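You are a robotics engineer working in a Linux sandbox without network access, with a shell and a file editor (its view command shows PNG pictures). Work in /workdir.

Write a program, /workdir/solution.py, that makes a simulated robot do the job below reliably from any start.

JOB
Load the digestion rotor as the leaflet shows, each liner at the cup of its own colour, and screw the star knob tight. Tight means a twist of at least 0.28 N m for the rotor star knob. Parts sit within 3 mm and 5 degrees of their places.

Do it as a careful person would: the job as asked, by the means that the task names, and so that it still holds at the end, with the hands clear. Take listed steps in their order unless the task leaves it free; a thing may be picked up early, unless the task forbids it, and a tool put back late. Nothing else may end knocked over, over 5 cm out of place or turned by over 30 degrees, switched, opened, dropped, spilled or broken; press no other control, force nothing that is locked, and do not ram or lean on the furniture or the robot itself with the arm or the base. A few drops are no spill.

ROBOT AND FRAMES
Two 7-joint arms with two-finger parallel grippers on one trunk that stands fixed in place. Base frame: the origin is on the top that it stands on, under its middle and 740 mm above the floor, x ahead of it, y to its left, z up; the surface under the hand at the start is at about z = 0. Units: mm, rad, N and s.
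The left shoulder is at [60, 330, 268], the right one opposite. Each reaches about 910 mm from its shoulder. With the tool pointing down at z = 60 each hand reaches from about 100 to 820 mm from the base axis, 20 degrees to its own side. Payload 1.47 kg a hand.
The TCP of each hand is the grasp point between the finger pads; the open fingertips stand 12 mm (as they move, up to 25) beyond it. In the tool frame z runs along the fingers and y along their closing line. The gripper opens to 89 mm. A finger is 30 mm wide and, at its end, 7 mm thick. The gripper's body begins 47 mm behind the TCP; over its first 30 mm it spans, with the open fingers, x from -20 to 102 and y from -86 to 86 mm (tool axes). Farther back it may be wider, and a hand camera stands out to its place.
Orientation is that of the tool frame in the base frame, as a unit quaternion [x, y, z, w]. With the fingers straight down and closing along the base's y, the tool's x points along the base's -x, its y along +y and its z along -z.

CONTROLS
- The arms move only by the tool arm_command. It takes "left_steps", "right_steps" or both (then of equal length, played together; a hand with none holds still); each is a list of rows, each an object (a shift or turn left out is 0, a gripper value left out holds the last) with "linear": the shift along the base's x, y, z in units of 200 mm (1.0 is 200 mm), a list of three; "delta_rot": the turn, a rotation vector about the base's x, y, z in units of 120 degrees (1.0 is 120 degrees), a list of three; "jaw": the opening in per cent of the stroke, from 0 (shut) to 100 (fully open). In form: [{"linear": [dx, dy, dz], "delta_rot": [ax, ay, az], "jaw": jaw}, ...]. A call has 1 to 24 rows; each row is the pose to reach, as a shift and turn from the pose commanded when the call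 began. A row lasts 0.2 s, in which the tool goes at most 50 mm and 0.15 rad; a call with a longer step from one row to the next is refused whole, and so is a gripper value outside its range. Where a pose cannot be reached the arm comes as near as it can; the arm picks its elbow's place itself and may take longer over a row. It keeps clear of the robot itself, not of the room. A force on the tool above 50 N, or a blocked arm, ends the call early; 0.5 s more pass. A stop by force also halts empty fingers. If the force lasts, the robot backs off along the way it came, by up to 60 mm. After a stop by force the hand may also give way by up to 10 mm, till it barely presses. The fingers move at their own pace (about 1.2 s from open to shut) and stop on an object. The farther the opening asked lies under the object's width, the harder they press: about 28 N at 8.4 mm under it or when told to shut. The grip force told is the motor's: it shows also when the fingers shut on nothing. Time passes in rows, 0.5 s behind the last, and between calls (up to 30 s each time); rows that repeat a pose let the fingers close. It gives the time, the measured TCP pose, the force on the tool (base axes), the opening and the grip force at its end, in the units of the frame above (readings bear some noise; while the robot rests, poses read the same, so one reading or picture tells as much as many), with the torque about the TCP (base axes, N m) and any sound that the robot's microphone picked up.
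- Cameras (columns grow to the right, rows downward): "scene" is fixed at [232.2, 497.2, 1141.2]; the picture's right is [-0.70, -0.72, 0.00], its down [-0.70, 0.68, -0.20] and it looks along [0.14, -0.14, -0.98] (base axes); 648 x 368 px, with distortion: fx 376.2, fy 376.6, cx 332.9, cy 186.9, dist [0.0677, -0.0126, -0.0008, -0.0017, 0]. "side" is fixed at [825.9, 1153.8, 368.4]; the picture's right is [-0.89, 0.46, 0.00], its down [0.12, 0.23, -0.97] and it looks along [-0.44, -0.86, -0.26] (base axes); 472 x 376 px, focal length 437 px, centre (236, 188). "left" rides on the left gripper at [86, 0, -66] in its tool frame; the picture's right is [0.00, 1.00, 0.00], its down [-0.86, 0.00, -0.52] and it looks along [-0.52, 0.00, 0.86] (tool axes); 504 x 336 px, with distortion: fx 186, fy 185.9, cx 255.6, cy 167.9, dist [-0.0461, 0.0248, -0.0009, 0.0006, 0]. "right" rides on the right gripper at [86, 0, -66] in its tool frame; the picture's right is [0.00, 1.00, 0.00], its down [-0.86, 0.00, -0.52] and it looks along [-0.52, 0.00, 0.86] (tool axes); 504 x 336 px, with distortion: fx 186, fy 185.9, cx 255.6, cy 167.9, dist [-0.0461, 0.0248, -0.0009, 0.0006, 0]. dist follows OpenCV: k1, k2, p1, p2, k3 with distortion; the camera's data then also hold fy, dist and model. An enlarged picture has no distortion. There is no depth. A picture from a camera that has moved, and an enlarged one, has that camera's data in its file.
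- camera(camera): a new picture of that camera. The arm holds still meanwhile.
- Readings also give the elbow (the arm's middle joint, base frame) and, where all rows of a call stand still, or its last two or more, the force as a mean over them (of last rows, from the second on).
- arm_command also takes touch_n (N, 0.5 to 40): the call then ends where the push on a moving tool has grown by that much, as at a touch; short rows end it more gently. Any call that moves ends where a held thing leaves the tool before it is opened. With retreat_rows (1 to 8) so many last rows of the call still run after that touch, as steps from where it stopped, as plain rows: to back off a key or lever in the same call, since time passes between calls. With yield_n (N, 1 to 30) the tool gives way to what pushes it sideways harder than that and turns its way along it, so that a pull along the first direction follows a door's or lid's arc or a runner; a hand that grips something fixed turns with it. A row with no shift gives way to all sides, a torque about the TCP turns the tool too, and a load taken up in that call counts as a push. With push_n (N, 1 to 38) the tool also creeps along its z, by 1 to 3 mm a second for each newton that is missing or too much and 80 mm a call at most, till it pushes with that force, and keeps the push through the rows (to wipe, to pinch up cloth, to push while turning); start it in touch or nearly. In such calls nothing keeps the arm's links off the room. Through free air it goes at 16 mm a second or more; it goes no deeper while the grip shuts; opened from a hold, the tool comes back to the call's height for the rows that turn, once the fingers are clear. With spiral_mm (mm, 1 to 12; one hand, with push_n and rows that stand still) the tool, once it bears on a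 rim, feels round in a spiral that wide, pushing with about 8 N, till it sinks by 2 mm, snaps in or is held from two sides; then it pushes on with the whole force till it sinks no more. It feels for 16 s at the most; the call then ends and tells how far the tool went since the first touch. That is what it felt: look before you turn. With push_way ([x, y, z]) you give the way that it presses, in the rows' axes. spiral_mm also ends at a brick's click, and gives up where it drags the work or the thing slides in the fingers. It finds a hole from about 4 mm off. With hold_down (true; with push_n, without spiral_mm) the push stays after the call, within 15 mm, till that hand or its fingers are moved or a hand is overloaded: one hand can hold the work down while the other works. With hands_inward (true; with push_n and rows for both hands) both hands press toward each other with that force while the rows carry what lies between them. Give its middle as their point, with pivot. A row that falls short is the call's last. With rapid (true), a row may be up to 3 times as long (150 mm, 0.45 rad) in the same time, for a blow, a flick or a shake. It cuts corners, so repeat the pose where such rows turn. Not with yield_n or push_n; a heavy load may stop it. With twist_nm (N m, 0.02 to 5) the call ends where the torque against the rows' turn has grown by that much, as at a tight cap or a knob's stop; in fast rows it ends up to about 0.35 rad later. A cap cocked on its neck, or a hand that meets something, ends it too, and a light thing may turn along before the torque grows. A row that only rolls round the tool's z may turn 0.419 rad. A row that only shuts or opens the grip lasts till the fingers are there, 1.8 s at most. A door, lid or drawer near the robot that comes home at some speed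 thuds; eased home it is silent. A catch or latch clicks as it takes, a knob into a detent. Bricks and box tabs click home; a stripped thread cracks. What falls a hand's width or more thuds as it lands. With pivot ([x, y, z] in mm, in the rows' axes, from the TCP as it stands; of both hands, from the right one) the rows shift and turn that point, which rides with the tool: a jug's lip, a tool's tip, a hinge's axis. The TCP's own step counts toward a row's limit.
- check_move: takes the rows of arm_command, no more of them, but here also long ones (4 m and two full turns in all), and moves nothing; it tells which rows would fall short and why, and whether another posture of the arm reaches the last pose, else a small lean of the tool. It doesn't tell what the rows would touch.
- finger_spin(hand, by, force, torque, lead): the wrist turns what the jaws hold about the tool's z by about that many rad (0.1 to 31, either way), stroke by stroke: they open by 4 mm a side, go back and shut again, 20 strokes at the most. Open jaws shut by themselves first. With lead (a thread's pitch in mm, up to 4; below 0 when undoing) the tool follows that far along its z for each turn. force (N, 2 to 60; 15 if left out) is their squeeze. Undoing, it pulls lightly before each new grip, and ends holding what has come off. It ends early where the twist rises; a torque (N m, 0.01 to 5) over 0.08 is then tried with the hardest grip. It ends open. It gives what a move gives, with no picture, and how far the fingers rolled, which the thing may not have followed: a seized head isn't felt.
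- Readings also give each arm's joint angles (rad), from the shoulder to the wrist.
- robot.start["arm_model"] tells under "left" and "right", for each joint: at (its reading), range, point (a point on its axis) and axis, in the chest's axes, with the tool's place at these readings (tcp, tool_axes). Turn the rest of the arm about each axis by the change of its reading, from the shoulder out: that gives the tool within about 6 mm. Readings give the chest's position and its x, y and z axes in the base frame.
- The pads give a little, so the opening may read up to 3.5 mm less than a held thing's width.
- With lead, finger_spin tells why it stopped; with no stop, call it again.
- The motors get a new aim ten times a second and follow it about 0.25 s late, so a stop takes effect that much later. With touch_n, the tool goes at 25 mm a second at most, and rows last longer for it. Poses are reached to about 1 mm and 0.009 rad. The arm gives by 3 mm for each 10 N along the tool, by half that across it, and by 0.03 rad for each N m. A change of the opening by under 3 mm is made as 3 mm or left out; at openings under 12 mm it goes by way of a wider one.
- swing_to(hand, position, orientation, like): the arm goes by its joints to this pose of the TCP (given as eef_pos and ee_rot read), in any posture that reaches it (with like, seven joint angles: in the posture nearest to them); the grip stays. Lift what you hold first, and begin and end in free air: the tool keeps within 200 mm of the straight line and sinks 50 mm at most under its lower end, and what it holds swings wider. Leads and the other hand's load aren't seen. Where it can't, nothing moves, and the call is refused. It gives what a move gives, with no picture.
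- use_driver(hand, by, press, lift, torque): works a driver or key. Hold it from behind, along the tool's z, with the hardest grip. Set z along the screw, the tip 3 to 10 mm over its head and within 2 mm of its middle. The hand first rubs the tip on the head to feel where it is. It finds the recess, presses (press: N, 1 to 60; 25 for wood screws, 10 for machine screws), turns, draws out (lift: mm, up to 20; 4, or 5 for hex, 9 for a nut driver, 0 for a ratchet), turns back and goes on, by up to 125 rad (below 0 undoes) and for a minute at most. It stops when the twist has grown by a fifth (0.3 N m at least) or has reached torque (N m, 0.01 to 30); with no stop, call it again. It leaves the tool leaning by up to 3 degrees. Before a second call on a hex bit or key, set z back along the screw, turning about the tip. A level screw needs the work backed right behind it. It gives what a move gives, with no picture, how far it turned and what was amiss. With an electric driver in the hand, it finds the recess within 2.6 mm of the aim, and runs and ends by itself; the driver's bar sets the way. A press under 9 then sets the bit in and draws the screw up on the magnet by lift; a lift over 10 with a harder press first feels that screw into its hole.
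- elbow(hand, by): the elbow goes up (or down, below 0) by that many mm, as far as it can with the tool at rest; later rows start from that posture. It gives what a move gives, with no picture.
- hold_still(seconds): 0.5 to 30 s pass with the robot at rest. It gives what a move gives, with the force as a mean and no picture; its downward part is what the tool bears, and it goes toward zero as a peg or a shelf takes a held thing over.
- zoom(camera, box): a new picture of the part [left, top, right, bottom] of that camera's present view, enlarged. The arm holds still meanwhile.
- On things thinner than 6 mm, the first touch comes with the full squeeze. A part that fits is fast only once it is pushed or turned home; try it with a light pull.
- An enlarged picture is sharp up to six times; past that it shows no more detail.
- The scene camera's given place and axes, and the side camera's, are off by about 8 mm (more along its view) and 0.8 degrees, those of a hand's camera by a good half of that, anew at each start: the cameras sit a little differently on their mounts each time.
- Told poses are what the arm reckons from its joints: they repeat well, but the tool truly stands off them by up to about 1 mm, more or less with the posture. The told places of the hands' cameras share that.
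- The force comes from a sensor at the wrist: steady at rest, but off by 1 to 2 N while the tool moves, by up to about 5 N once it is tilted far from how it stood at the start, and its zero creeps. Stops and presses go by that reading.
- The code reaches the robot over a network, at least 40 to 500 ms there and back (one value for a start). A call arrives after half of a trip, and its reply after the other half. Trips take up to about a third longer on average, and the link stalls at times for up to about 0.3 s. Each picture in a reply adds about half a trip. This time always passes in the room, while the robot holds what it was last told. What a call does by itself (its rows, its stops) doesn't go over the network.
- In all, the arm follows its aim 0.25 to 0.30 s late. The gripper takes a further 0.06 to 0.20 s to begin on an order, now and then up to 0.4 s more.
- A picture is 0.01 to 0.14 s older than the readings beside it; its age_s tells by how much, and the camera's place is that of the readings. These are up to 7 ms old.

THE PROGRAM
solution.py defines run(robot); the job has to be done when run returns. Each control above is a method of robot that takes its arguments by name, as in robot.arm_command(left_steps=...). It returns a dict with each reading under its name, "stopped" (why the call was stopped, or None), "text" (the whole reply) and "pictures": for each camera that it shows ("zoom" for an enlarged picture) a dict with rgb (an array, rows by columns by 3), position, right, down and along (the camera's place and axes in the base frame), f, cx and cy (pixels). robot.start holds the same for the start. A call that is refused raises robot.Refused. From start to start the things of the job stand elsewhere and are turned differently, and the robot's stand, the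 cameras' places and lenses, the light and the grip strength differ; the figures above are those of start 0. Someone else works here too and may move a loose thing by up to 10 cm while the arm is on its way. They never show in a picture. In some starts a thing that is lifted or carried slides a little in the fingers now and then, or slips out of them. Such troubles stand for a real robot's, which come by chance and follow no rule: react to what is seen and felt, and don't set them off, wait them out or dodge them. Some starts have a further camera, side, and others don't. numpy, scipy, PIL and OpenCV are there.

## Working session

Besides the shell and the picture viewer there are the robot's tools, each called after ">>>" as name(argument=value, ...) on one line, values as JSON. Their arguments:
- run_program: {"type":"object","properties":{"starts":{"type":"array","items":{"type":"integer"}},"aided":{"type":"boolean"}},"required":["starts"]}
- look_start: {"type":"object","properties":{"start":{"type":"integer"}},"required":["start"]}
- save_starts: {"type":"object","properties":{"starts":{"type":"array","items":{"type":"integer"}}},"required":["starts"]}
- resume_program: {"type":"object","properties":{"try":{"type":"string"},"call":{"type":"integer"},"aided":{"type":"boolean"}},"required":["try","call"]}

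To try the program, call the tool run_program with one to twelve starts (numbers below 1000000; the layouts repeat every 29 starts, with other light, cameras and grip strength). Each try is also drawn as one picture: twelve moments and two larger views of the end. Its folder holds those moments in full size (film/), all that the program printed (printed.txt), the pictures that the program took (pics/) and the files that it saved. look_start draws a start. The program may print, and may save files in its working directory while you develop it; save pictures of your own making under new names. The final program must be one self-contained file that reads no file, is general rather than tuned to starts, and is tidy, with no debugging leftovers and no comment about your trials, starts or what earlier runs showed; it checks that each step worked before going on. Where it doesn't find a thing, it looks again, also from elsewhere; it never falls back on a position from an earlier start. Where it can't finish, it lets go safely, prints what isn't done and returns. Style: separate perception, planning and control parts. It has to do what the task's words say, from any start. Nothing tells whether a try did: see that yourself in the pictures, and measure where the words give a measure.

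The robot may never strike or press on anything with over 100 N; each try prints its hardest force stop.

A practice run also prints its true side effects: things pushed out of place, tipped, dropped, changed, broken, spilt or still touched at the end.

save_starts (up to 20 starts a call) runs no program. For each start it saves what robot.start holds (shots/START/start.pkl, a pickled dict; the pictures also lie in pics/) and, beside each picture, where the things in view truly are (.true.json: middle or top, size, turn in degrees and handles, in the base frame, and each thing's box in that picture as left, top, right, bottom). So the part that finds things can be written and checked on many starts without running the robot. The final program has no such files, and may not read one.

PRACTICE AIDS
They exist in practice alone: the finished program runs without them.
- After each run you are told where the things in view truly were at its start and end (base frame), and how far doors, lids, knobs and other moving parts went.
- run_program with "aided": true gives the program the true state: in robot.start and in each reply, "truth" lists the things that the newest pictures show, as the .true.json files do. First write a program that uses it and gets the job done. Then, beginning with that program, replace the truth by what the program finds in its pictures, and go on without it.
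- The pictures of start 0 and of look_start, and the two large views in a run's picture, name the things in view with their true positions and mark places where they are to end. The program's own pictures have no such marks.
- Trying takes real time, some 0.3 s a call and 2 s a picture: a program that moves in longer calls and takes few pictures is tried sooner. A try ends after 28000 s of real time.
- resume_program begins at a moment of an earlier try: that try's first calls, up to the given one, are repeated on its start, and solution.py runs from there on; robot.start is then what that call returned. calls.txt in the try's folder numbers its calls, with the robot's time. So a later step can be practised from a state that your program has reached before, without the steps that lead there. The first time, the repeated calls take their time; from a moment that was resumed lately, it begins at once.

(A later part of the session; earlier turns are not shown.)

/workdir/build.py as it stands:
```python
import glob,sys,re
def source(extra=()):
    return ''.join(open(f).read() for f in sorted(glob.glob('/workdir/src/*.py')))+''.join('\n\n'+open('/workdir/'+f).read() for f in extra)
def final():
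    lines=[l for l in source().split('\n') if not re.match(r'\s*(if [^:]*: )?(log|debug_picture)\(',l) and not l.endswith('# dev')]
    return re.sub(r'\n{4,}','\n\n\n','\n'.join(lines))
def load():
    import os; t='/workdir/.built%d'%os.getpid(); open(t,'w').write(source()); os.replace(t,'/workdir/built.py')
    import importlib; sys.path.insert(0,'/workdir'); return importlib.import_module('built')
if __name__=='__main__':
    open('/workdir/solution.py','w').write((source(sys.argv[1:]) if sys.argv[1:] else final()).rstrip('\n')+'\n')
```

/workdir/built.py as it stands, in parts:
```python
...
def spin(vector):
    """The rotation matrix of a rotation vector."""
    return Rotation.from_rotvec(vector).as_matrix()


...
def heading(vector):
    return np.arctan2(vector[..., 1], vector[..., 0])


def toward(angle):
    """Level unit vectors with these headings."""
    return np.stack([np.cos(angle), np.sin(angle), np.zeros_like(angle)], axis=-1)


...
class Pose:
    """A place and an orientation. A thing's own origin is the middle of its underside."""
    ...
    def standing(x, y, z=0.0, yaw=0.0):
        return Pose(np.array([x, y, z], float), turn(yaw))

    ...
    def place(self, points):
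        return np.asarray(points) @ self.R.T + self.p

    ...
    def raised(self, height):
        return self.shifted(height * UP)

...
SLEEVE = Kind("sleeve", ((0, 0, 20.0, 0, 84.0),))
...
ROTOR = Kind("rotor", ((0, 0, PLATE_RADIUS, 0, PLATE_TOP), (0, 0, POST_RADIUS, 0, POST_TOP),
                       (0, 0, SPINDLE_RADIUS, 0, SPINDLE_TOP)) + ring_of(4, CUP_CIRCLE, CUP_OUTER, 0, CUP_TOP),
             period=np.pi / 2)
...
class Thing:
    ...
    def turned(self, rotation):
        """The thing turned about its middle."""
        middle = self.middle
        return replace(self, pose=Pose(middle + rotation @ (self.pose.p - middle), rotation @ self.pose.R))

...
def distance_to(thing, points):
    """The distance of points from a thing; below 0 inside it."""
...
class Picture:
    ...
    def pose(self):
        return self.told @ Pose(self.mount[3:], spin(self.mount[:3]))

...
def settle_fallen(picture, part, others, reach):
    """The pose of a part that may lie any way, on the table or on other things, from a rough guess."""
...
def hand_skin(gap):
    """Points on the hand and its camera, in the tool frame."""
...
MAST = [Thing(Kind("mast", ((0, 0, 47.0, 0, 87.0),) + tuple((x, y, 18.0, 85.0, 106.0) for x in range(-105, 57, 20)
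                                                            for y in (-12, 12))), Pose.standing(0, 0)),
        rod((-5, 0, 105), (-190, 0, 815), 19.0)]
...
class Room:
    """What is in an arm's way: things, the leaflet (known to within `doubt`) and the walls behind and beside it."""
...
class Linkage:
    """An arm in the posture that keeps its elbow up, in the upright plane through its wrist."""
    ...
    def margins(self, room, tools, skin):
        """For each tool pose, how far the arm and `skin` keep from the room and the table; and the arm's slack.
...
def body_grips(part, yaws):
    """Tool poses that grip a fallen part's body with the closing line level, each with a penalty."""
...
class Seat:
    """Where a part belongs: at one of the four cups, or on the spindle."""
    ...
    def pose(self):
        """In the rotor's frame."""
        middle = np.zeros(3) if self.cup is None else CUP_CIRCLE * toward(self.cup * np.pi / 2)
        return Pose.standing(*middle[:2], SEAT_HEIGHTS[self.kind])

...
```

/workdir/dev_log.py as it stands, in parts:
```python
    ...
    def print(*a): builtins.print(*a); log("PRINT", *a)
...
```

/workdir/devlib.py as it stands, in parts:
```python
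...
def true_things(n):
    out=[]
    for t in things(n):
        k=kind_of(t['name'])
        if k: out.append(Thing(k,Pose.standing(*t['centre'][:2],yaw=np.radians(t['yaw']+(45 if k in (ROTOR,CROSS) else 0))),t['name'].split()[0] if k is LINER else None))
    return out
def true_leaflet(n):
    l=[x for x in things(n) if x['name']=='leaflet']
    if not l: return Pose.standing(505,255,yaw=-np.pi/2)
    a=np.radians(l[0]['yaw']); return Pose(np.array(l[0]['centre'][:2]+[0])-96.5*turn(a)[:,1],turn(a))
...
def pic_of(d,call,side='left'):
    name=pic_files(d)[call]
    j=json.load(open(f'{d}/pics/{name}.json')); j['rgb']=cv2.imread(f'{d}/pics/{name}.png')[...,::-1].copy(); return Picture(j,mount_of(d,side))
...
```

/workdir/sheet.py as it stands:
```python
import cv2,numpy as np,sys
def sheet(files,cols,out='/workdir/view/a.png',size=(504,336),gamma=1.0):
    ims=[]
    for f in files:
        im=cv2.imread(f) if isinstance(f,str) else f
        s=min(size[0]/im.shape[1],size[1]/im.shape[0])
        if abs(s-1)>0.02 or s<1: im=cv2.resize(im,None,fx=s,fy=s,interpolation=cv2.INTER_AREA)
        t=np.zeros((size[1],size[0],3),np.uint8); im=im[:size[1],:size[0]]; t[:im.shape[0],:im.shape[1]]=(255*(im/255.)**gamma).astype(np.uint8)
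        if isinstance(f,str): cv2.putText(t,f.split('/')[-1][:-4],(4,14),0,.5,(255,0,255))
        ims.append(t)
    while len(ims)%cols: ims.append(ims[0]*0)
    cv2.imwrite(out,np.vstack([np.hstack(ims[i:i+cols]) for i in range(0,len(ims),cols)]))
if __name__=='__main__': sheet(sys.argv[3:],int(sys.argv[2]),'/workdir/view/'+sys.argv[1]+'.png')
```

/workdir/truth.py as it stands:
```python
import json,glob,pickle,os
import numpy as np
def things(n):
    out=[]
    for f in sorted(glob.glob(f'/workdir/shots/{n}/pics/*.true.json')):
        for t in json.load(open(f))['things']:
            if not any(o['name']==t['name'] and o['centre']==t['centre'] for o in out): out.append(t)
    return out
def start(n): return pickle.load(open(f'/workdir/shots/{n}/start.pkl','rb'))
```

View /workdir/view/a.png

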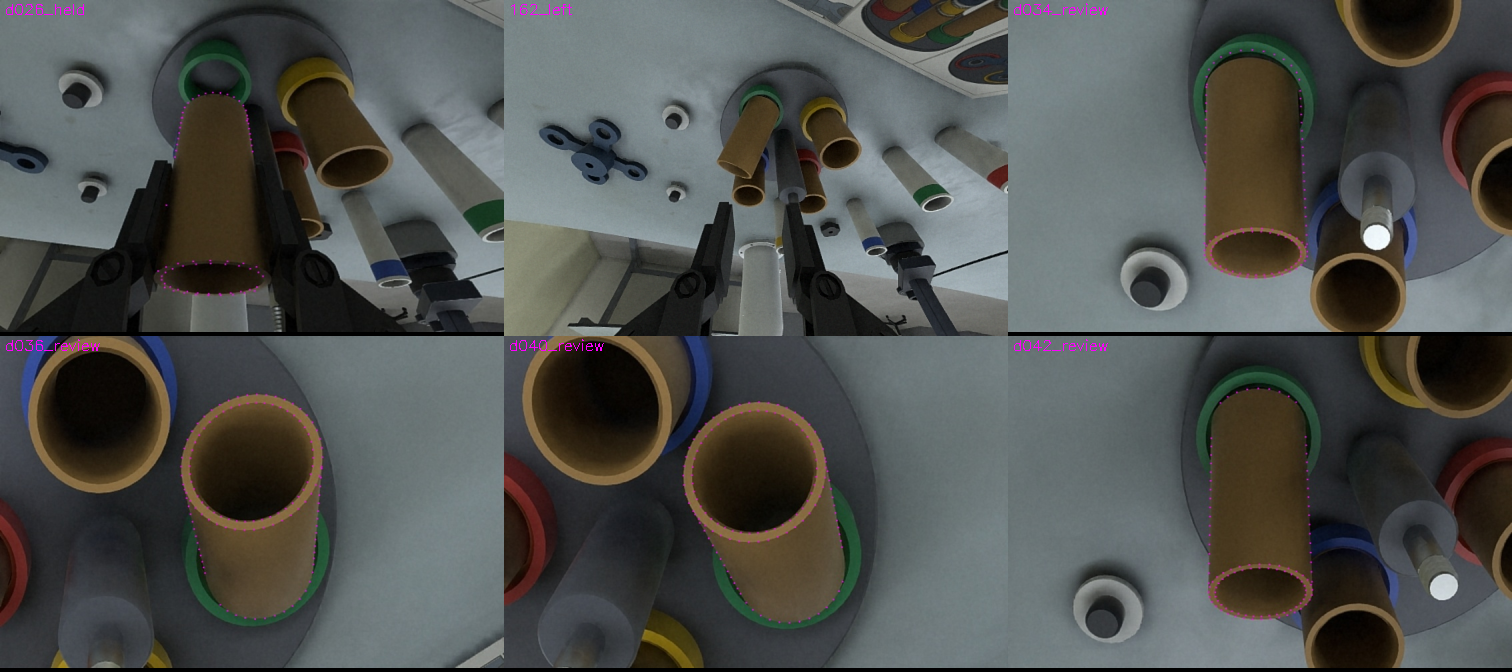

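```bash
cd /workdir && grep -H -A1 "short of its seat" runs/0[3-7]*/printed.txt | cut -c1-170 | head -40; cat > t_337.py <<'E'
from devlib import *
d='runs/070_start337'; n=337
T=true_things(n); R=[t for t in T if t.kind is ROTOR][0]; L=true_leaflet(n)
S=start(n); chest=Pose(np.array(S["chest position"]),np.array(S["chest axes"]).T)
arms={s:Linkage(S['arm_model'][s],chest) for s in ('left','right')}
loaded=[Thing(SLEEVE,R.pose@Seat(SLEEVE,i).pose) for i in (1,2,3)]
loose=[t for t in T if t.kind not in (ROTOR,SLEEVE)]
others=[R]+loaded+loose
p=pic_of(d,177)
g=Thing(SLEEVE,Pose.standing(429,164.6,64.7-42)).turned(spin(np.radians(36)*toward(np.radians(112+90))))
part=settle_fallen(p,g,others,8.)
room=Room(others+MAST,L,6.)
if __name__=='__main__':
    print(part.middle,np.degrees(part.pose.tilt),np.degrees(heading(part.pose.R[:,2])),part.score,part.top,part.pose.p,(R.pose@Seat(SLEEVE,0).pose).p)
    square=heading(part.pose.R[:,2])+np.array([0,np.pi])
    for side,arm in arms.items():
        rows=[]
        for tool,pen in body_grips(part,square):
            hs=np.linspace(0,122,5)
            m,s=arm.margins(room,[tool.raised(h) for h in hs],hand_skin(47))
            own=distance_to(part,tool.place(hand_skin(46))).min()
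            rows.append((round(m.min(),1),round(s.min()),round(own,1),round(np.degrees(tool.yaw)),round(np.degrees(np.arcsin(tool.R[2,0]))),tool.p.round().tolist()))
        rows.sort(key=lambda r:-r[0]); print(side); [print('  ',*r) for r in rows[:10]]
E
python3 t_337.py
```

```text
runs/041_start137/printed.txt:sleeve at the green cup: the part stopped 5 mm short of its seat
runs/041_start137/printed.txt-liner at the red cup: a move was stopped: stopped in row 6 (right hand): the held thing left the tool; the commanded pose is now the measure
--
runs/053_start178/printed.txt:knob: the part stopped 5 mm short of its seat
runs/053_start178/printed.txt-The rotor is loaded and the knob tightened to 0.46 N m.
--
runs/059_start250/printed.txt:sleeve at the green cup: the part stopped 30 mm short of its seat
runs/059_start250/printed.txt-The rotor is loaded and the knob tightened to 0.47 N m.
--
runs/070_start337/printed.txt:sleeve at the green cup: the part stopped 31 mm short of its seat
runs/070_start337/printed.txt-sleeve at the green cup: the part has left the fingers
[425.05 163.98  46.44] 28.835045378048388 108.13776567998616 0.5399332531807968 [418.74 183.23  83.23] [431.35 144.73   9.65] [437.6  146.81  14.  ]
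left
   -3.8 19 3.0 108 -15 [422.0, 172.0, 72.0]
   -3.8 19 3.0 -72 15 [422.0, 172.0, 72.0]
   -3.9 23 3.0 108 -15 [422.0, 172.0, 78.0]
   -3.9 23 3.0 -72 15 [422.0, 172.0, 78.0]
   -4.5 22 3.0 108 0 [421.0, 177.0, 87.0]
   -4.5 70 3.0 -72 0 [421.0, 177.0, 87.0]
   -5.0 31 3.0 108 -15 [420.0, 178.0, 90.0]
   -5.0 31 3.0 -72 15 [420.0, 178.0, 90.0]
   -5.5 -64 3.1 108 45 [421.0, 176.0, 100.0]
   -5.5 130 3.1 -72 -45 [421.0, 176.0, 100.0]
right
   -3.8 26 3.0 108 -15 [422.0, 172.0, 72.0]
   -3.8 8 3.0 -72 15 [422.0, 172.0, 72.0]
   -3.9 24 3.0 108 -15 [422.0, 172.0, 78.0]
   -3.9 9 3.0 -72 15 [422.0, 172.0, 78.0]
   -4.5 58 3.0 108 0 [421.0, 177.0, 87.0]
   -4.5 39 3.0 -72 0 [421.0, 177.0, 87.0]
   -5.0 16 3.0 108 -15 [420.0, 178.0, 90.0]
   -5.0 9 3.0 -72 15 [420.0, 178.0, 90.0]
   -5.5 -1 3.1 108 45 [421.0, 176.0, 100.0]
   -5.5 -1 3.1 -72 -45 [421.0, 176.0, 100.0]
```

```bash
cd /workdir && ls && grep -n "def " src/i_job.py | head -80 && wc -l src/*.py
```

```text
__pycache__
build.py
built.py
chk.py
d0.npy
dev_drop.py
dev_exp.py
dev_log.py
dev_resume.py
dev_resume319.py
dev_wary.py
dev_x.py
devlib.py
droplib.py
e1.py
e2.py
e3.py
e4.py
ed.py
exp_arg.txt
explore_lib.py
final_candidate.py
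final_v1.py
final_v2.py
final_v3.py
fitdev.py
kin_test.py
lg.sh
lint.py
m1.py
m2.py
m3.py
m4.py
m5.py
m6.py
m7.py
m8.py
main.py
meas.py
mk_resume.py
o2
o4.txt
o7.txt
p1.py
p2.py
p3.py
p4.py
p5.py
p6.py
p7.py
pics
plot_layouts.py
runs
sheet.py
shots
show.sh
slides.py
slips.sh
sol_dev.py
solution.py
src
src_bak1
src_bak10
src_bak11
src_bak12
src_bak13
src_bak14
src_bak15
src_bak2
src_bak3
src_bak4
src_bak5
src_bak6
src_bak7
src_bak8
src_bak9
start0
t_152.py
t_152b.py
t_153.py
t_284.py
t_284b.py
t_319.py
t_319b.py
t_319c.py
t_337.py
t_6.py
t_cal.py
t_clear.py
t_col.py
t_conf.py
t_cross.py
t_cup.py
t_dbg.py
t_det.py
t_dev.py
t_elbow.py
t_expo.py
t_fall.py
t_fall2.py
t_far.py
t_geo.py
t_h2.py
t_h3.py
t_held.py
t_hue.py
t_knob.py
t_knob2.py
t_knob3.py
t_lid.py
t_lid2.py
t_lid3.py
t_lid4.py
t_mast.py
t_near.py
t_open.py
t_park.py
t_plan.py
t_reach.py
t_reach2.py
t_reach3.py
t_reach4.py
t_right.py
t_room.py
t_rot.py
t_self.py
t_seq.py
t_six.py
t_swing.py
t_swing2.py
t_thru.py
truth.py
view
40:    def __str__(self):
44:    def pose(self):
50:    def rim(self):
57:    def brink(self):
62:    def hover(self):
66:    def let_go(self, hold):
73:    def holds(self, part):
79:    def bears(self, part):
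84:    def takes(self, part):
103:    def __init__(self, robot):
116:    def assembly(self):
119:    def things(self):
122:    def room(self, other_arm=None):
127:    def room_for(self, hand):
131:    def berths(self, hand, *spots):
137:    def screens(self, but=None):
144:    def free_spots(self, arm, room):
155:    def missing(self):
162:    def survey(self):
175:    def find_rotor_and_leaflet(self):
194:    def take_over(self, hand):
201:    def park(self, hand, room, *spots):
207:    def make_way(self, spot):
212:    def visit(self, spot, height):
222:    def tour(self, spot, height):
225:    def calibrate(self):
244:    def sight_rotor(self, picture, depth):
262:    def check_rotor(self):
274:    def bare_room(self):
278:    def admit(self, picture, part):
293:    def look_for_standing(self, picture):
304:    def look_for_fallen(self, spot):
311:        def could_lie(middles):
328:    def review(self, picture):
352:    def look_round(self, spot, all_sides=False):
361:    def search(self, far=True):
376:    def __init__(self, bench):
383:    def hand(self):
386:    def seats(self):
393:    def work(self):
412:    def load(self, seat):
427:    def trying(self, tool):
435:    def untried_first(self, hand, options):
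440:        def doubts(tool):
449:    def put_options(self, hand, seat, held, width, room=None):
461:    def plans(self, hand, seat, parts):
477:    def best_plan(self, seat, parts):
485:    def righting_options(self, hand, part, spare=PICK_SPARE):
490:    def righting_plan(self):
503:    def clearing_plan(self, parts):
505:        def nearness(other):
514:    def seat_of(self, part):
517:    def count_in_seated(self):
526:    def fetch(self, seat):
559:    def pick(self, plan):
590:    def grip(self, part, tool, width):
605:    def confirm(self, part):
617:    def unstick(self):
626:    def check_grip(self):
632:    def set_down_pose(self):
651:    def handiness(self, part):
662:    def glance_at_held(self):
669:    def set_aside(self):
699:    def measure_held(self, picture):
711:    def measure(self, picture, thing, slack):
720:    def aim(self, seat, place, whole):
738:    def insert(self, seat):
753:    def line_up(self, seat):
775:    def lower(self, seat, tool):
799:    def sight(self, seat):
814:    def inspect(self, seat):
840:    def measure_knob(self, picture, knob):
854:    def tighten(self):
888:    def recover(self, seat, trouble):
914:    def doubt_last_step(self):
919:    def back_off(self):
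931:    def outstanding(self):
937:    def stand_back(self):
956:def run(robot):
   253 src/a_head.py
   211 src/b_perception.py
   514 src/c_outline.py
   427 src/e_planning.py
   281 src/g_control.py
   965 src/i_job.py
  2651 total
```

```bash
cd /workdir && cat src/i_job.py
```

```text
# ======================================================================================
# The job
# ======================================================================================

class Unfinished(Exception):
    """The job can't be carried on."""


class RotorInDoubt(Trouble):
    """The rotor, or what is on it, is not as it was thought to be."""


class GripInDoubt(Trouble):
    """The held part may not sit in the fingers as it was thought to."""


class TableInDoubt(Trouble):
    """The hand has met something where nothing was thought to be."""


SETBACKS = Trouble, ValueError, cv2.error   # a fit that breaks down is tried again, too
SEAT_HEIGHTS = {SLEEVE: PLATE_FLOOR, LINER: PLATE_FLOOR, LID: 110.0, CROSS: 123.0, KNOB: 153.0}   # of the undersides
AIMED_TWIST, LEAST_TWIST = 0.45, 0.36   # N m, both with a margin over the 0.28 that is asked
SUPPORTS = {LINER: SLEEVE, LID: LINER}
GOOD_PLAN = 6.0   # the worth from which no better plan is looked for
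HANDY = -10.0     # the worth from which a grip on a fallen part is likely to stand it up
ON_ITS_SIDE = 1.3   # the tilt beyond which a part that is let go stays lying
SURE = 0.6   # the outline score from which a thing counts as seen


@dataclass(frozen=True)
class Seat:
    """Where a part belongs: at one of the four cups, or on the spindle."""
    kind: Kind
    cup: int = None
    colour: str = None

    def __str__(self):
        return self.kind.name + (f" at the {self.colour} cup" if self.colour else "")

    @property
    def pose(self):
        """In the rotor's frame."""
        middle = np.zeros(3) if self.cup is None else CUP_CIRCLE * toward(self.cup * np.pi / 2)
        return Pose.standing(*middle[:2], SEAT_HEIGHTS[self.kind])

    @property
    def rim(self):
        """The height at which the part's underside meets what it goes into or over."""
        if self.kind in SUPPORTS:
            return SEAT_HEIGHTS[SUPPORTS[self.kind]] + SUPPORTS[self.kind].height
        return CUP_TOP if self.kind is SLEEVE else SPINDLE_TOP

    @property
    def brink(self):
        """The height of the part's underside at which it is lined up, with the rim in view below it."""
        return self.rim + (55 if self.kind is CROSS else 35)

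    @property
    def hover(self):
        """The height at which the part's underside is carried over the rotor."""
        return max(OVER_ROTOR, self.brink)

    def let_go(self, hold):
        """How far over its seat a part is let go: fingers can't follow a liner all the way into its sleeve."""
        if self.kind is not LINER:
            return 0.0
        lowest = hold.inverse().place(hand_skin(GRIPS[LINER].width))[:, 2].min()
        return max(self.rim + 3.0 - self.pose.p[2] - lowest, 0.0)

    def holds(self, part):
        """Whether a part, with its pose in the rotor's frame, sits well within the tolerances."""
        off = part.middle - self.pose.place(part.kind.height / 2 * UP)
        askew = abs(wrap(part.pose.yaw, np.pi / 2)) if part.kind is CROSS else 0.0
        return level_distance(off, 0) < 2.7 and abs(off[2]) < 2.4 and max(part.pose.tilt, askew) < 0.06

    def bears(self, part):
        """Whether a part, with its pose in the rotor's frame, is on this seat, well or not."""
        off = part.pose.p - self.pose.p
        return part.pose.tilt < 0.1 and level_distance(off, 0) < 5 and -5 < off[2] < 13

    def takes(self, part):
        return part.kind is self.kind and (part.kind is not LINER or part.colour == self.colour)


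@dataclass
class Plan:
    """How a part is to be taken."""
    worth: float
    hand: Hand
    part: Thing
    tool: Pose
    width: float    # of the part where it is gripped
    spare: float = PICK_SPARE
    direct: bool = False   # whether this grip can also seat it


class Bench:
    """What is known of the table, and the looking that keeps it up to date."""

    def __init__(self, robot):
        self.robot = robot
        self.hands = [Hand(robot, side) for side in ("left", "right")]
        self.hand, self.idle = self.hands
        self.rotor = self.leaflet = self.colours = None
        self.doubt = 35.0
        self.loose = []     # parts on the table
        self.lost = []      # parts that are no longer where they were last seen
        self.loaded = {}    # seat: part, with its pose in the rotor's frame
        self.table = []     # spots where parts have stood

    # ---- What is known

    def assembly(self):
        return dict(zip(self.loaded, carried(self.rotor.pose, self.loaded.values())))

    def things(self):
        return [self.rotor, *self.assembly().values(), *self.loose]

    def room(self, other_arm=None):
        """What is in the way of the working arm, or of the idle one if the other arm's shape is given."""
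        other_arm = self.idle.shape() if other_arm is None else other_arm
        return Room(self.things() + self.lost + MAST + other_arm, self.leaflet, self.doubt)

    def room_for(self, hand):
        """What will be in a hand's way once it is the working one."""
        return self.room() if hand is self.hand else self.room(self.hand.arm.shape(self.berths(self.hand)[0]))

    def berths(self, hand, *spots):
        """Poses to park a hand in, away from where the other arm reaches out to these spots and to the rotor."""
        other = next(other for other in self.hands if other is not hand)
        work = np.vstack([np.linspace(other.arm.shoulder, spot, 8) for spot in (*spots, self.rotor.pose.p)])
        return parking_poses(hand.arm, self.room([]), work)

    def screens(self, but=None):
        """What may hide a thing from the working hand's camera."""
        hand = self.hand
        near = [fingers(hand.tool, hand.gap)] + ([hand.load] if hand.held else [])
        return [thing for thing in self.things() + MAST + hand.shape(0.0)[:2] + near
                if but is None or thing.kind is not but.kind or np.linalg.norm(thing.pose.p - but.pose.p) > 12]

    def free_spots(self, arm, room):
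        """Spots of the table to leave a part at, those with much room round them and easy to reach first."""
        spots = np.array([(a + b) / 2 for a, b in itertools.combinations_with_replacement(self.table, 2)]) * [1, 1, 0]
        worth = np.minimum(room.distance(spots + 10 * UP), 90) - 0.03 * level_distance(spots, self.rotor.pose.p)
        worth -= 0.2 * np.maximum(np.abs(level_distance(spots, arm.shoulder) - 430) - 110, 0)
        chosen = []
        for spot in spots[np.argsort(-worth)]:
            if len(chosen) < 15 and all(level_distance(spot, other) > 50 for other in chosen):
                chosen.append(spot)
        return chosen

    def missing(self):
        """The kinds of which fewer parts are known than the kit has."""
        known = [*self.loose, *self.loaded.values(), *([self.hand.held] if self.hand.held else [])]
        return [kind for kind, count in KIT.items() if sum(part.kind is kind for part in known) < count]

    # ---- The first survey

    def survey(self):
        self.find_rotor_and_leaflet()
        self.hands.sort(key=lambda hand: level_distance(hand.arm.shoulder, self.rotor.pose.p))
        self.take_over(self.hands[0])
        pictures = []
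        for picture in self.tour(self.rotor.pose.p, 350.0):
            pictures.append(picture)
            self.look_for_standing(picture)
        leaflet, evidence = refine_leaflet(pictures, self.leaflet)
        if evidence > 0.4:
            self.leaflet, self.doubt = leaflet, 6.0
        self.search()

    def find_rotor_and_leaflet(self):
        pictures = [Picture(self.robot.start["pictures"][name]) for name in ("scene", "left", "right")]
        for roll in (0.0, 1.6, -1.6, None):
            self.leaflet, evidence = find_leaflet(pictures[-6:])
            centre = self.leaflet.place([0, -150, 0]) if evidence > 0.35 else np.array([350.0, 0, 0])
            pose, self.colours, score = max((find_rotor(picture, centre, 450) for picture in pictures[-3:]),
                                            key=lambda found: found[2])
            if evidence > 0.35 and score > 0.5:
                self.rotor = Thing(ROTOR, pose)
                return
            if roll is not None:
                for hand in self.hands:
                    start = polar(hand.arm, hand.tool)
                    with suppress(Trouble):
                        hand.follow([polar_leg(hand.arm, start, np.array([start[0], 300, 500, roll, 0, 0, 0]))])
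                pictures += [Picture(self.robot.camera(camera="scene")["pictures"]["scene"])]
                pictures += [hand.picture() for hand in self.hands]
        raise Unfinished("the rotor and its leaflet were not found")

    def take_over(self, hand):
        """Makes a hand the working one, with the other arm parked."""
        self.hand, self.idle = sorted(self.hands, key=lambda other: other is not hand)
        self.park(self.idle, self.room(hand.shape()))
        if not hand.calibrated:
            self.calibrate()

    def park(self, hand, room, *spots):
        for goal in self.berths(hand, *spots)[:12]:
            with suppress(Trouble):
                hand.travel(goal, room)
                return

    def make_way(self, spot):
        """Parks the idle arm anew, away from a spot that the working one is to reach."""
        self.park(self.hand, self.room())
        self.park(self.idle, self.room(self.hand.shape()), spot)

    def visit(self, spot, height):
        """Takes the hand over a spot with its camera on four sides in turn, yielding at each."""
        rolls = np.array([-2.2, -0.75, 0.75, 2.2]) * (-1 if self.hand.arm.roll(self.hand.tool) > 0 else 1)
        for roll in rolls:
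            goal = viewing_pose(self.hand.arm, self.room(), spot, height, roll, self.hand.skin())
            if goal is not None:
                with suppress(Trouble):
                    self.hand.travel(goal, self.room())
                    yield

    def tour(self, spot, height):
        return (self.hand.picture() for _ in self.visit(spot, height))

    def calibrate(self):
        """Finds how the hand's camera sits on its mount, and with that the rotor's true place."""
        for height in (265.0, 310.0, 240.0, 285.0):
            self.hand.mount[:] = 0
            sightings = []
            for _ in self.visit(self.rotor.pose.p, height):
                picture = self.hand.close_up(self.rotor.pose.place(arc(115 if sightings else 140, 12, 16)[0]))
                rotor = self.sight_rotor(picture, 27.0)
                if rotor is not None:
                    sightings.append((picture, rotor))
                    self.rotor = Thing(ROTOR, Pose.standing(*rotor.pose.p[:2], yaw=rotor.pose.yaw))
            if len(sightings) >= 3:
                rotor, misfit = fit_mount(sightings, self.rotor, self.loaded.values())
                log("calibration", self.hand.side, self.hand.mount[:3] * 1e3, self.hand.mount[3:], misfit, [t.score for _, t in sightings])
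                if misfit < 0.45:
                    self.rotor, self.hand.calibrated = rotor, True
                    return
        raise Unfinished("the rotor could not be measured")

    def sight_rotor(self, picture, depth):
        """The rotor as it appears in a picture, from a camera whose distance is in doubt by `depth`; or None."""
        riders = self.loaded.values()
        if riders:
            rotor, colours = find_loaded_rotor(picture, self.rotor, riders, self.colours), self.colours
        else:
            pose, colours, _ = find_rotor(picture, self.rotor.pose.p, 130)
            quarter = colours.index(self.colours[0])
            rotor = Thing(ROTOR, pose @ Pose.standing(0, 0, yaw=quarter * np.pi / 2))
            colours = colours[quarter:] + colours[:quarter]
        rotor = settle_at_any_depth(picture, rotor, carried(rotor.pose, riders), 4.5, depth)
        rotor = fit_pose(picture, rotor, carried(rotor.pose, riders), HELD if depth else STANDING)
        log("sight rotor", rotor.score, rotor.pose.p, rotor.pose.yaw)
        if rotor.score < 0.4:
            return None
        self.colours = colours
        return rotor

    def check_rotor(self):
        """Looks at the rotor from above until it is seen; returns whether it has moved."""
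        before = self.rotor.pose
        for _ in self.visit(before.p, 330.0):
            rotor = self.sight_rotor(self.hand.close_up(before.place(arc(200, 12, 16)[0])), 0.0)
            if rotor is not None:
                self.rotor = Thing(ROTOR, Pose.standing(*rotor.pose.p[:2], yaw=rotor.pose.yaw))
                return level_distance(rotor.pose.p, before.p) > 4 or abs(wrap(rotor.pose.yaw - before.yaw)) > 0.05
        raise Unfinished("the rotor is no longer to be seen")

    # ---- Keeping track of the loose parts

    def bare_room(self):
        """What stands on the table and stays there when an arm moves."""
        return replace(self.room(), things=self.things() + MAST + [hand.shape(0.0)[0] for hand in self.hands])

    def admit(self, picture, part):
        """Counts a part in if a close-up bears it out and it is none of those already known."""
        if part.kind is LINER:
            part.colour = band_colour(picture, part, self.screens())
        known = [*self.loose, *self.assembly().values()]
        named = part.kind is not LINER or part.colour not in [other.colour for other in known] + [None]
        apart = all(np.linalg.norm(part.middle - other.middle) > 24 for other in known)
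        solid = part.stands or part.kind is CROSS or see_through(picture, part, self.things()) < 0.85
        log("found", part.kind.name, part.middle, np.degrees(part.pose.tilt), part.score, part.colour, coloured_like(picture, part), apart, "" if part.stands else see_through(picture, part, self.things()))
        if part.score > SURE and named and apart and solid and coloured_like(picture, part):
            self.loose.append(part)
            self.lost = [other for other in self.lost if other.kind in self.missing()]
            return True
        return False

    def look_for_standing(self, picture):
        """Adds the missing parts that a wide picture hints at. A lost one may have landed on the rotor's plate."""
        room = self.bare_room().without(self.rotor) if self.lost else self.bare_room()
        hints = find_parts(picture, self.missing(), self.rotor.pose.p, 640, self.screens(), room.could_stand)
        for hint in [hint for hint in hints if hint.score > 0.35][:20]:
            if hint.kind in self.missing() and room.in_front(hint.top, picture.pose.p):
                close = self.hand.close_up(thing_skin(hint, 1.15 if self.lost else 1.0))
                part = settle_standing(close, hint, self.screens(), self.rotor)
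                if self.admit(close, part) and part.stands and not self.lost:
                    self.table.append(part.pose.p)

    def look_for_fallen(self, spot):
        """Adds the lost parts that lie round a spot, on the table or on other things."""
        room, screens = self.bare_room(), self.screens()
< truncated lines 307-677 >
...ned.raised(OVER_PARTS), bench.room())
            self.glance_at_held()
            tool = place @ hand.held.pose.inverse()
            if not tool.is_near(planned, 8.0, 0.06):
                raise Trouble("the part has slid in the fingers")
            hand.check_way(tool)
            hand.move(tool.raised(30), 25.0)
            hand.feel_down(tool.raised(-tool.place(hand_skin(round(hand.gap)))[:, 2].min() - 5), [tool.p[2]])
        self.check_grip()
        part = hand.load
        log("  down", hand.tool.p - tool.p, hand.read("contact_force"), hand.read("joint angles"))
        hand.release()
        if part.upright and abs(part.lowest) < 6:
            bench.loose.append(replace(part, pose=Pose.standing(*part.pose.p[:2], yaw=part.pose.yaw)))
        else:
            bench.lost.append(part)
            self.tried.append(tool)
        hand.move(tool.raised(OVER_PARTS), 30.0)
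        bench.search(far=False)

    # ---- Seating a part

    def measure_held(self, picture):
        hand = self.hand
        self.check_grip()
        shade = fingers(hand.tool, hand.gap - 4.0)   # right beside the pads, a part's edges are lost in their shade
        seen = find_held(picture, hand.load, hand.tool, [shade])
        change = hand.held.pose.inverse() @ hand.tool.inverse() @ seen.pose  # dev
        log("held", seen.score, "shift", change.p, "turn", Rotation.from_matrix(change.R).as_rotvec(degrees=True), "gap", hand.gap)
        debug_picture(picture, [seen], [shade], "held")
        if seen.score < (0.5 if seen.pose.is_near(hand.load.pose, 4.0, 0.1) else SURE):
            raise GripInDoubt("the part in the fingers could not be made out")
        hand.held = replace(hand.held, pose=hand.tool.inverse() @ seen.pose)

    def measure(self, picture, thing, slack):
        screens = self.bench.screens(thing)
        seen = fit_pose(picture, settle(picture, thing, screens, 4.5), screens, slack)
        log("measure", thing.kind.name, seen.score, "shift", seen.pose.p - thing.pose.p, "top", seen.top - thing.top, "tilt", np.degrees(seen.pose.tilt))
        debug_picture(picture, [seen], screens, "measure")
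        if seen.score < 0.35:
            raise RotorInDoubt(f"the {thing.kind.name} is not where it was")
        return seen

    def aim(self, seat, place, whole):
        """Measures the held part and its seat in one picture; returns the part's pose when seated."""
        bench, hand = self.bench, self.hand
        below = replace(seat, kind=SUPPORTS.get(seat.kind))
        support = bench.rotor if whole or below not in bench.loaded else bench.assembly()[below]
        picture = hand.close_up(np.vstack([thing_skin(hand.load), thing_skin(support)]))
        self.measure_held(picture)
        seen = self.measure(picture, support, STANDING if support is bench.rotor else LEANING)
        if support is bench.rotor:
            bench.rotor = replace(seen, pose=Pose.standing(*seen.pose.p, yaw=seen.pose.yaw))
            middle = bench.rotor.pose.place(seat.pose.p)
        else:
            middle = seen.top + (seat.pose.p[2] - seat.rim) * UP
            ideal = (bench.rotor.pose.place(seat.pose.p) - middle) * [1, 1, 0]
            middle += ideal * min(0.4 / np.linalg.norm(ideal), 1.0)
        yaw = place.yaw - (wrap(place.yaw - bench.rotor.pose.yaw, np.pi / 2) if seat.kind is CROSS else 0)
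        return Pose.standing(*middle, yaw=yaw)

    def insert(self, seat):
        """Takes the held part to its seat, lowers it by feel, and lets go."""
        bench, hand = self.bench, self.hand
        place = self.line_up(seat)
        over_seat = self.lower(seat, place @ hand.held.pose.inverse())
        if seat.kind is KNOB:
            # The thread is started before the fingers open, so that the knob stays on.
            turnable = free_turns(hand.arm, bench.room(), hand.tool)[1] * KNOB_STEP
            hand.twist(max(turnable, -4.5), axis=place.p, push_n=5.0)
            log("  twisted", hand.load.pose.p - place.p, hand.read("contact_force"))
        pose = hand.load.pose.raised(0.0 if seat.kind is KNOB else -over_seat)
        bench.loaded[seat] = replace(hand.held, pose=bench.rotor.pose.inverse() @ pose)
        hand.release()
        hand.move(hand.tool.raised(max(70.0, OVER_ROTOR + 25 - hand.tool.p[2])), 20.0)

    def line_up(self, seat):
        """Brings the held part straight over its seat; returns the part's pose when seated."""
        hand = self.hand
        options = self.put_options(hand, seat, hand.held, hand.width)
        if not options:
            raise Trouble("this grip can't seat the part")
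        if seat.kind is KNOB:
            options.sort(key=lambda option: -min(hand.arm.roll(option[1]), 2.1) - min(option[0], 8))
        tool = options[0][1]
        self.tried.append(tool)
        log("put", seat, options[0][0], polar(hand.arm, tool))
        place = tool @ hand.held.pose
        hand.travel(tool.raised(seat.hover - place.p[2]), self.bench.room())
        place = self.aim(seat, place, whole=True)
        for _ in range(3):
            hand.move(place.raised(seat.brink - place.p[2]) @ hand.held.pose.inverse(), 25.0)
            place = self.aim(seat, place, whole=False)
            log("  off", hand.load.pose.p - place.p, np.degrees(hand.load.pose.tilt), hand.read("joint angles"))
            if level_distance(hand.load.pose.p, place.p) < 1.5 and hand.load.pose.tilt < 0.03:
                break
        return place

    def lower(self, seat, tool):
        """Lowers the held part toward the tool pose that seats it; returns how far over its seat it has stopped."""
        hand, above = self.hand, self.hand.tool.p[2]
        hand.check_way(tool.raised(seat.let_go(hand.held.pose)))
        rim = tool.p[2] + seat.rim - seat.pose.p[2]
        hand.move(tool.raised(rim - tool.p[2] + 8), 15.0)
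        edges = [rim, tool.p[2]] + {CROSS: [tool.p[2] + 15], KNOB: [rim - 5]}.get(seat.kind, [])
        free = THREAD_LENGTH if seat.kind is KNOB else seat.let_go(hand.held.pose)
        beyond = 0.0 if seat.kind is LINER and free > 2 else 5.0
        touched = False
        for touch in (4.0, 7.0, 10.0, 10.0):   # a part that only rubs on the way goes on
            touched |= hand.feel_down(tool.raised(free - beyond), edges, touch)
            self.check_grip()
            if hand.tool.p[2] < tool.p[2] + free + 1.5 or hand.read("contact_force")[2] > 6:
                break
        short = hand.tool.p[2] - tool.p[2] - free
        log("  down", touched, "short", short, hand.tool.p - tool.p, hand.read("contact_force"), hand.gap)
        if short <= 3.5 and (touched or free):
            return free + short
        hand.move(hand.tool.raised(above - hand.tool.p[2]), 10.0)
        if short > 3.5:
            raise GripInDoubt(f"the part stopped {short:.0f} mm short of its seat")
        raise RotorInDoubt("the part did not meet its seat")

    def sight(self, seat):
        """Measures a loaded part from where the hand is or, failing that, from other sides."""
        bench, hand = self.bench, self.hand
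        for _ in itertools.chain([None], bench.visit(bench.assembly()[seat].pose.p, 265.0)):
            part = bench.assembly()[seat]
            with suppress(Trouble):
                picture = hand.close_up(thing_skin(part))
                seen = self.measure_knob(picture, part) if seat.kind is KNOB else self.measure(picture, part, LEANING)
                log("  coloured", coloured_like(picture, seen))
                plain = SURE if seat.kind is KNOB else 0.75
                if seen.score > plain or seen.score > 0.5 and coloured_like(picture, seen):
                    bench.loaded[seat] = replace(seen, pose=bench.rotor.pose.inverse() @ seen.pose)
                    return seen
        return None

    def inspect(self, seat):
        """Checks that a part sits in its place, and takes it out again if not."""
        bench, hand = self.bench, self.hand
        part = self.sight(seat)
        if part is None:
            bench.lost.append(bench.assembly()[seat])
            del bench.loaded[seat]
            raise Trouble("the part is not in its seat")
        log("  seated", seat, bench.loaded[seat].pose.p - seat.pose.p, np.degrees(part.pose.tilt))
        if seat.kind is KNOB or seat.holds(bench.loaded[seat]):
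            return
        room = bench.room().cleared(part.pose.p, SLEEVE, LINER, part.kind)
        for lean in np.radians(LEANS):
            for _, tool in pick_poses(hand.arm, room, part, lean, GRIPS[part.kind].depths[-1])[:1]:
                rise = seat.hover - part.pose.p[2]
                hand.set_gap(GRIPS[part.kind].width + RELEASE_SPARE)
                hand.travel(tool.raised(rise), bench.room())
                self.grip(part, tool, GRIPS[part.kind].width)
                self.unstick()
                del bench.loaded[seat]
                hand.move(tool.raised(rise), 8.0)
                raise Trouble("the part sat off its place")
        raise Unfinished(f"the {seat} sits off its place")

    # ---- The knob

    def measure_knob(self, picture, knob):
        """The knob on the spindle, at any height of the thread and any turn."""
        screens = self.bench.screens(knob)
        guesses = [replace(knob, pose=Pose.standing(*knob.pose.p[:2], SEAT_HEIGHTS[KNOB] + height))
                   for height in np.arange(0, THREAD_LENGTH + 1, 1.5)]
        seen = best_scoring(settle(picture, guess, screens, 4.5, any_yaw=True) for guess in guesses)
        seen = fit_pose(picture, seen, screens, UPRIGHT)
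        log("knob off axis", seen.pose.p - self.bench.rotor.pose.p)
        log("measure knob", seen.score, seen.pose.p - knob.pose.p, seen.pose.p[2], seen.pose.yaw)
        debug_picture(picture, [seen], screens, "knob")
        if seen.score < 0.35:
            raise Trouble("the knob could not be made out")
        return seen

    def tighten(self):
        """Runs the knob down its thread, stroke by stroke, and tightens it; returns the twist."""
        bench, hand, seat = self.bench, self.hand, Seat(KNOB)
        knob = self.sight(seat)
        if knob is None:
            self.checked.discard(seat)
            raise Trouble("the knob is not to be seen on the spindle")
        room = bench.room().cleared(knob.pose.p, KNOB)
        grips = pick_poses(hand.arm, room, knob, 0.0, 13.0, rise=70.0)
        if not grips:
            raise Unfinished("the knob is out of the hand's reach")
        wrench = Wrench(hand, grips[0][1], *free_turns(hand.arm, room, grips[0][1]))
        log("wrench", wrench.stroke, knob.pose.p[2])
        hand.set_gap(GRIPS[KNOB].width + PICK_SPARE)
        hand.travel(wrench.tool.raised(70), bench.room())
        hand.move(wrench.tool.raised(25), 25.0)
        if hand.feel_down(wrench.tool, touch=5.0):
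            raise RotorInDoubt("the hand met something on the way down")
        twist, left = 0.0, knob.pose.p[2] - seat.pose.p[2]
        for _ in range(80):
            if wrench.run(slowly=left - wrench.sunk < 2.0):
                twist = wrench.tighten(AIMED_TWIST)
            if twist >= LEAST_TWIST or wrench.sunk > left + 4.0:
                break
        hand.set_gap(GRIPS[KNOB].width + PICK_SPARE)
        hand.move(hand.tool.raised(70), 20.0)
        if twist < LEAST_TWIST:
            raise Trouble("the knob did not come tight")
        if self.sight(seat) is None or abs(bench.loaded[seat].pose.p[2] - seat.pose.p[2]) > 2.4:
            raise Trouble("the knob is tight but not down on the cross")
        return twist

    # ---- After trouble

    def recover(self, seat, trouble):
        """Gets the hand back into free air, and the knowledge of the table up to date."""
        bench, hand = self.bench, self.hand
        spot, dropped = hand.tool.p, hand.held and not hand.grips
        if dropped:
            part, hand.held = hand.load, None
            log("lost at", part.pose.p, hand.gap)
            if level_distance(part.pose.p, bench.rotor.pose.p) < 150:
                self.doubt_last_step()
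            if seat and seat.takes(part) and level_distance(part.pose.p, bench.rotor.pose.place(seat.pose.p)) < 12:
                bench.loaded[seat] = replace(part, pose=seat.pose)
            else:
                bench.lost.append(replace(part, pose=Pose.standing(*part.pose.p[:2])))
        self.back_off()
        bench.review(hand.picture())
        if isinstance(trouble, NoWay):
            bench.make_way(trouble.goal.p)
        if isinstance(trouble, (RotorInDoubt, GripInDoubt)) and bench.check_rotor():
            self.doubt_last_step()
        if isinstance(trouble, TableInDoubt) or dropped and bench.lost:
            bench.look_round(spot, all_sides=True)
        if hand.held is None:
            bench.search(far=False)
        elif isinstance(trouble, GripInDoubt):
            self.set_aside()

    def doubt_last_step(self):
        """Has the parts that lie uppermost on the rotor inspected again."""
        kinds = [seat.kind for seat in self.bench.loaded]
        self.checked = {seat for seat in self.checked if seat.kind is not kinds[-1]}

    def back_off(self):
        """Opens empty fingers, and lifts the hand over the parts on the table."""
        hand = self.hand
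        if hand.held is None:
            hand.set_gap(max(hand.gap + 3, hand.width + RELEASE_SPARE))
        lowest = hand.tool.place(hand.skin())[:, 2].min()
        with suppress(Trouble):
            if lowest < OVER_PARTS:
                hand.move(hand.tool.raised(OVER_PARTS - lowest), 20.0)

    # ---- The end

    def outstanding(self):
        """The steps that are not done."""
        if self.bench.rotor is None:
            return ["everything"]
        return [str(seat) for seat in self.seats() if seat not in self.checked] + ["tightening the knob"]

    def stand_back(self):
        """Sets down what is still held, and takes the hand well clear of the things."""
        hand = self.hand
        for _ in range(3):
            if hand.held and hand.grips:
                with suppress(Unfinished, *SETBACKS):
                    self.back_off()
                    self.set_aside()
        with suppress(Trouble):
            if hand.held and hand.grips:
                hand.feel_down(hand.tool.raised(-hand.load.lowest - 5))
                hand.release()
            hand.held = None
            self.back_off()
            hand.move(hand.tool.raised(max(OVER_ROTOR + 120 - hand.tool.p[2], 0)))
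        if self.bench.rotor is not None:
            self.bench.park(hand, self.bench.room())


def run(robot):
    loader = Loader(Bench(robot))
    try:
        loader.bench.survey()
        log("parts", [(part.kind.name, part.colour, part.pose.p.round()[:2].tolist()) for part in loader.bench.loose], loader.bench.missing())
        loader.work()
        print(f"The rotor is loaded and the knob tightened to {loader.twist:.2f} N m.")
    except (Unfinished, *SETBACKS) as reason:
        print(f"Stopped because {reason}. Not done: {', '.join(loader.outstanding())}.")
    loader.stand_back()
```

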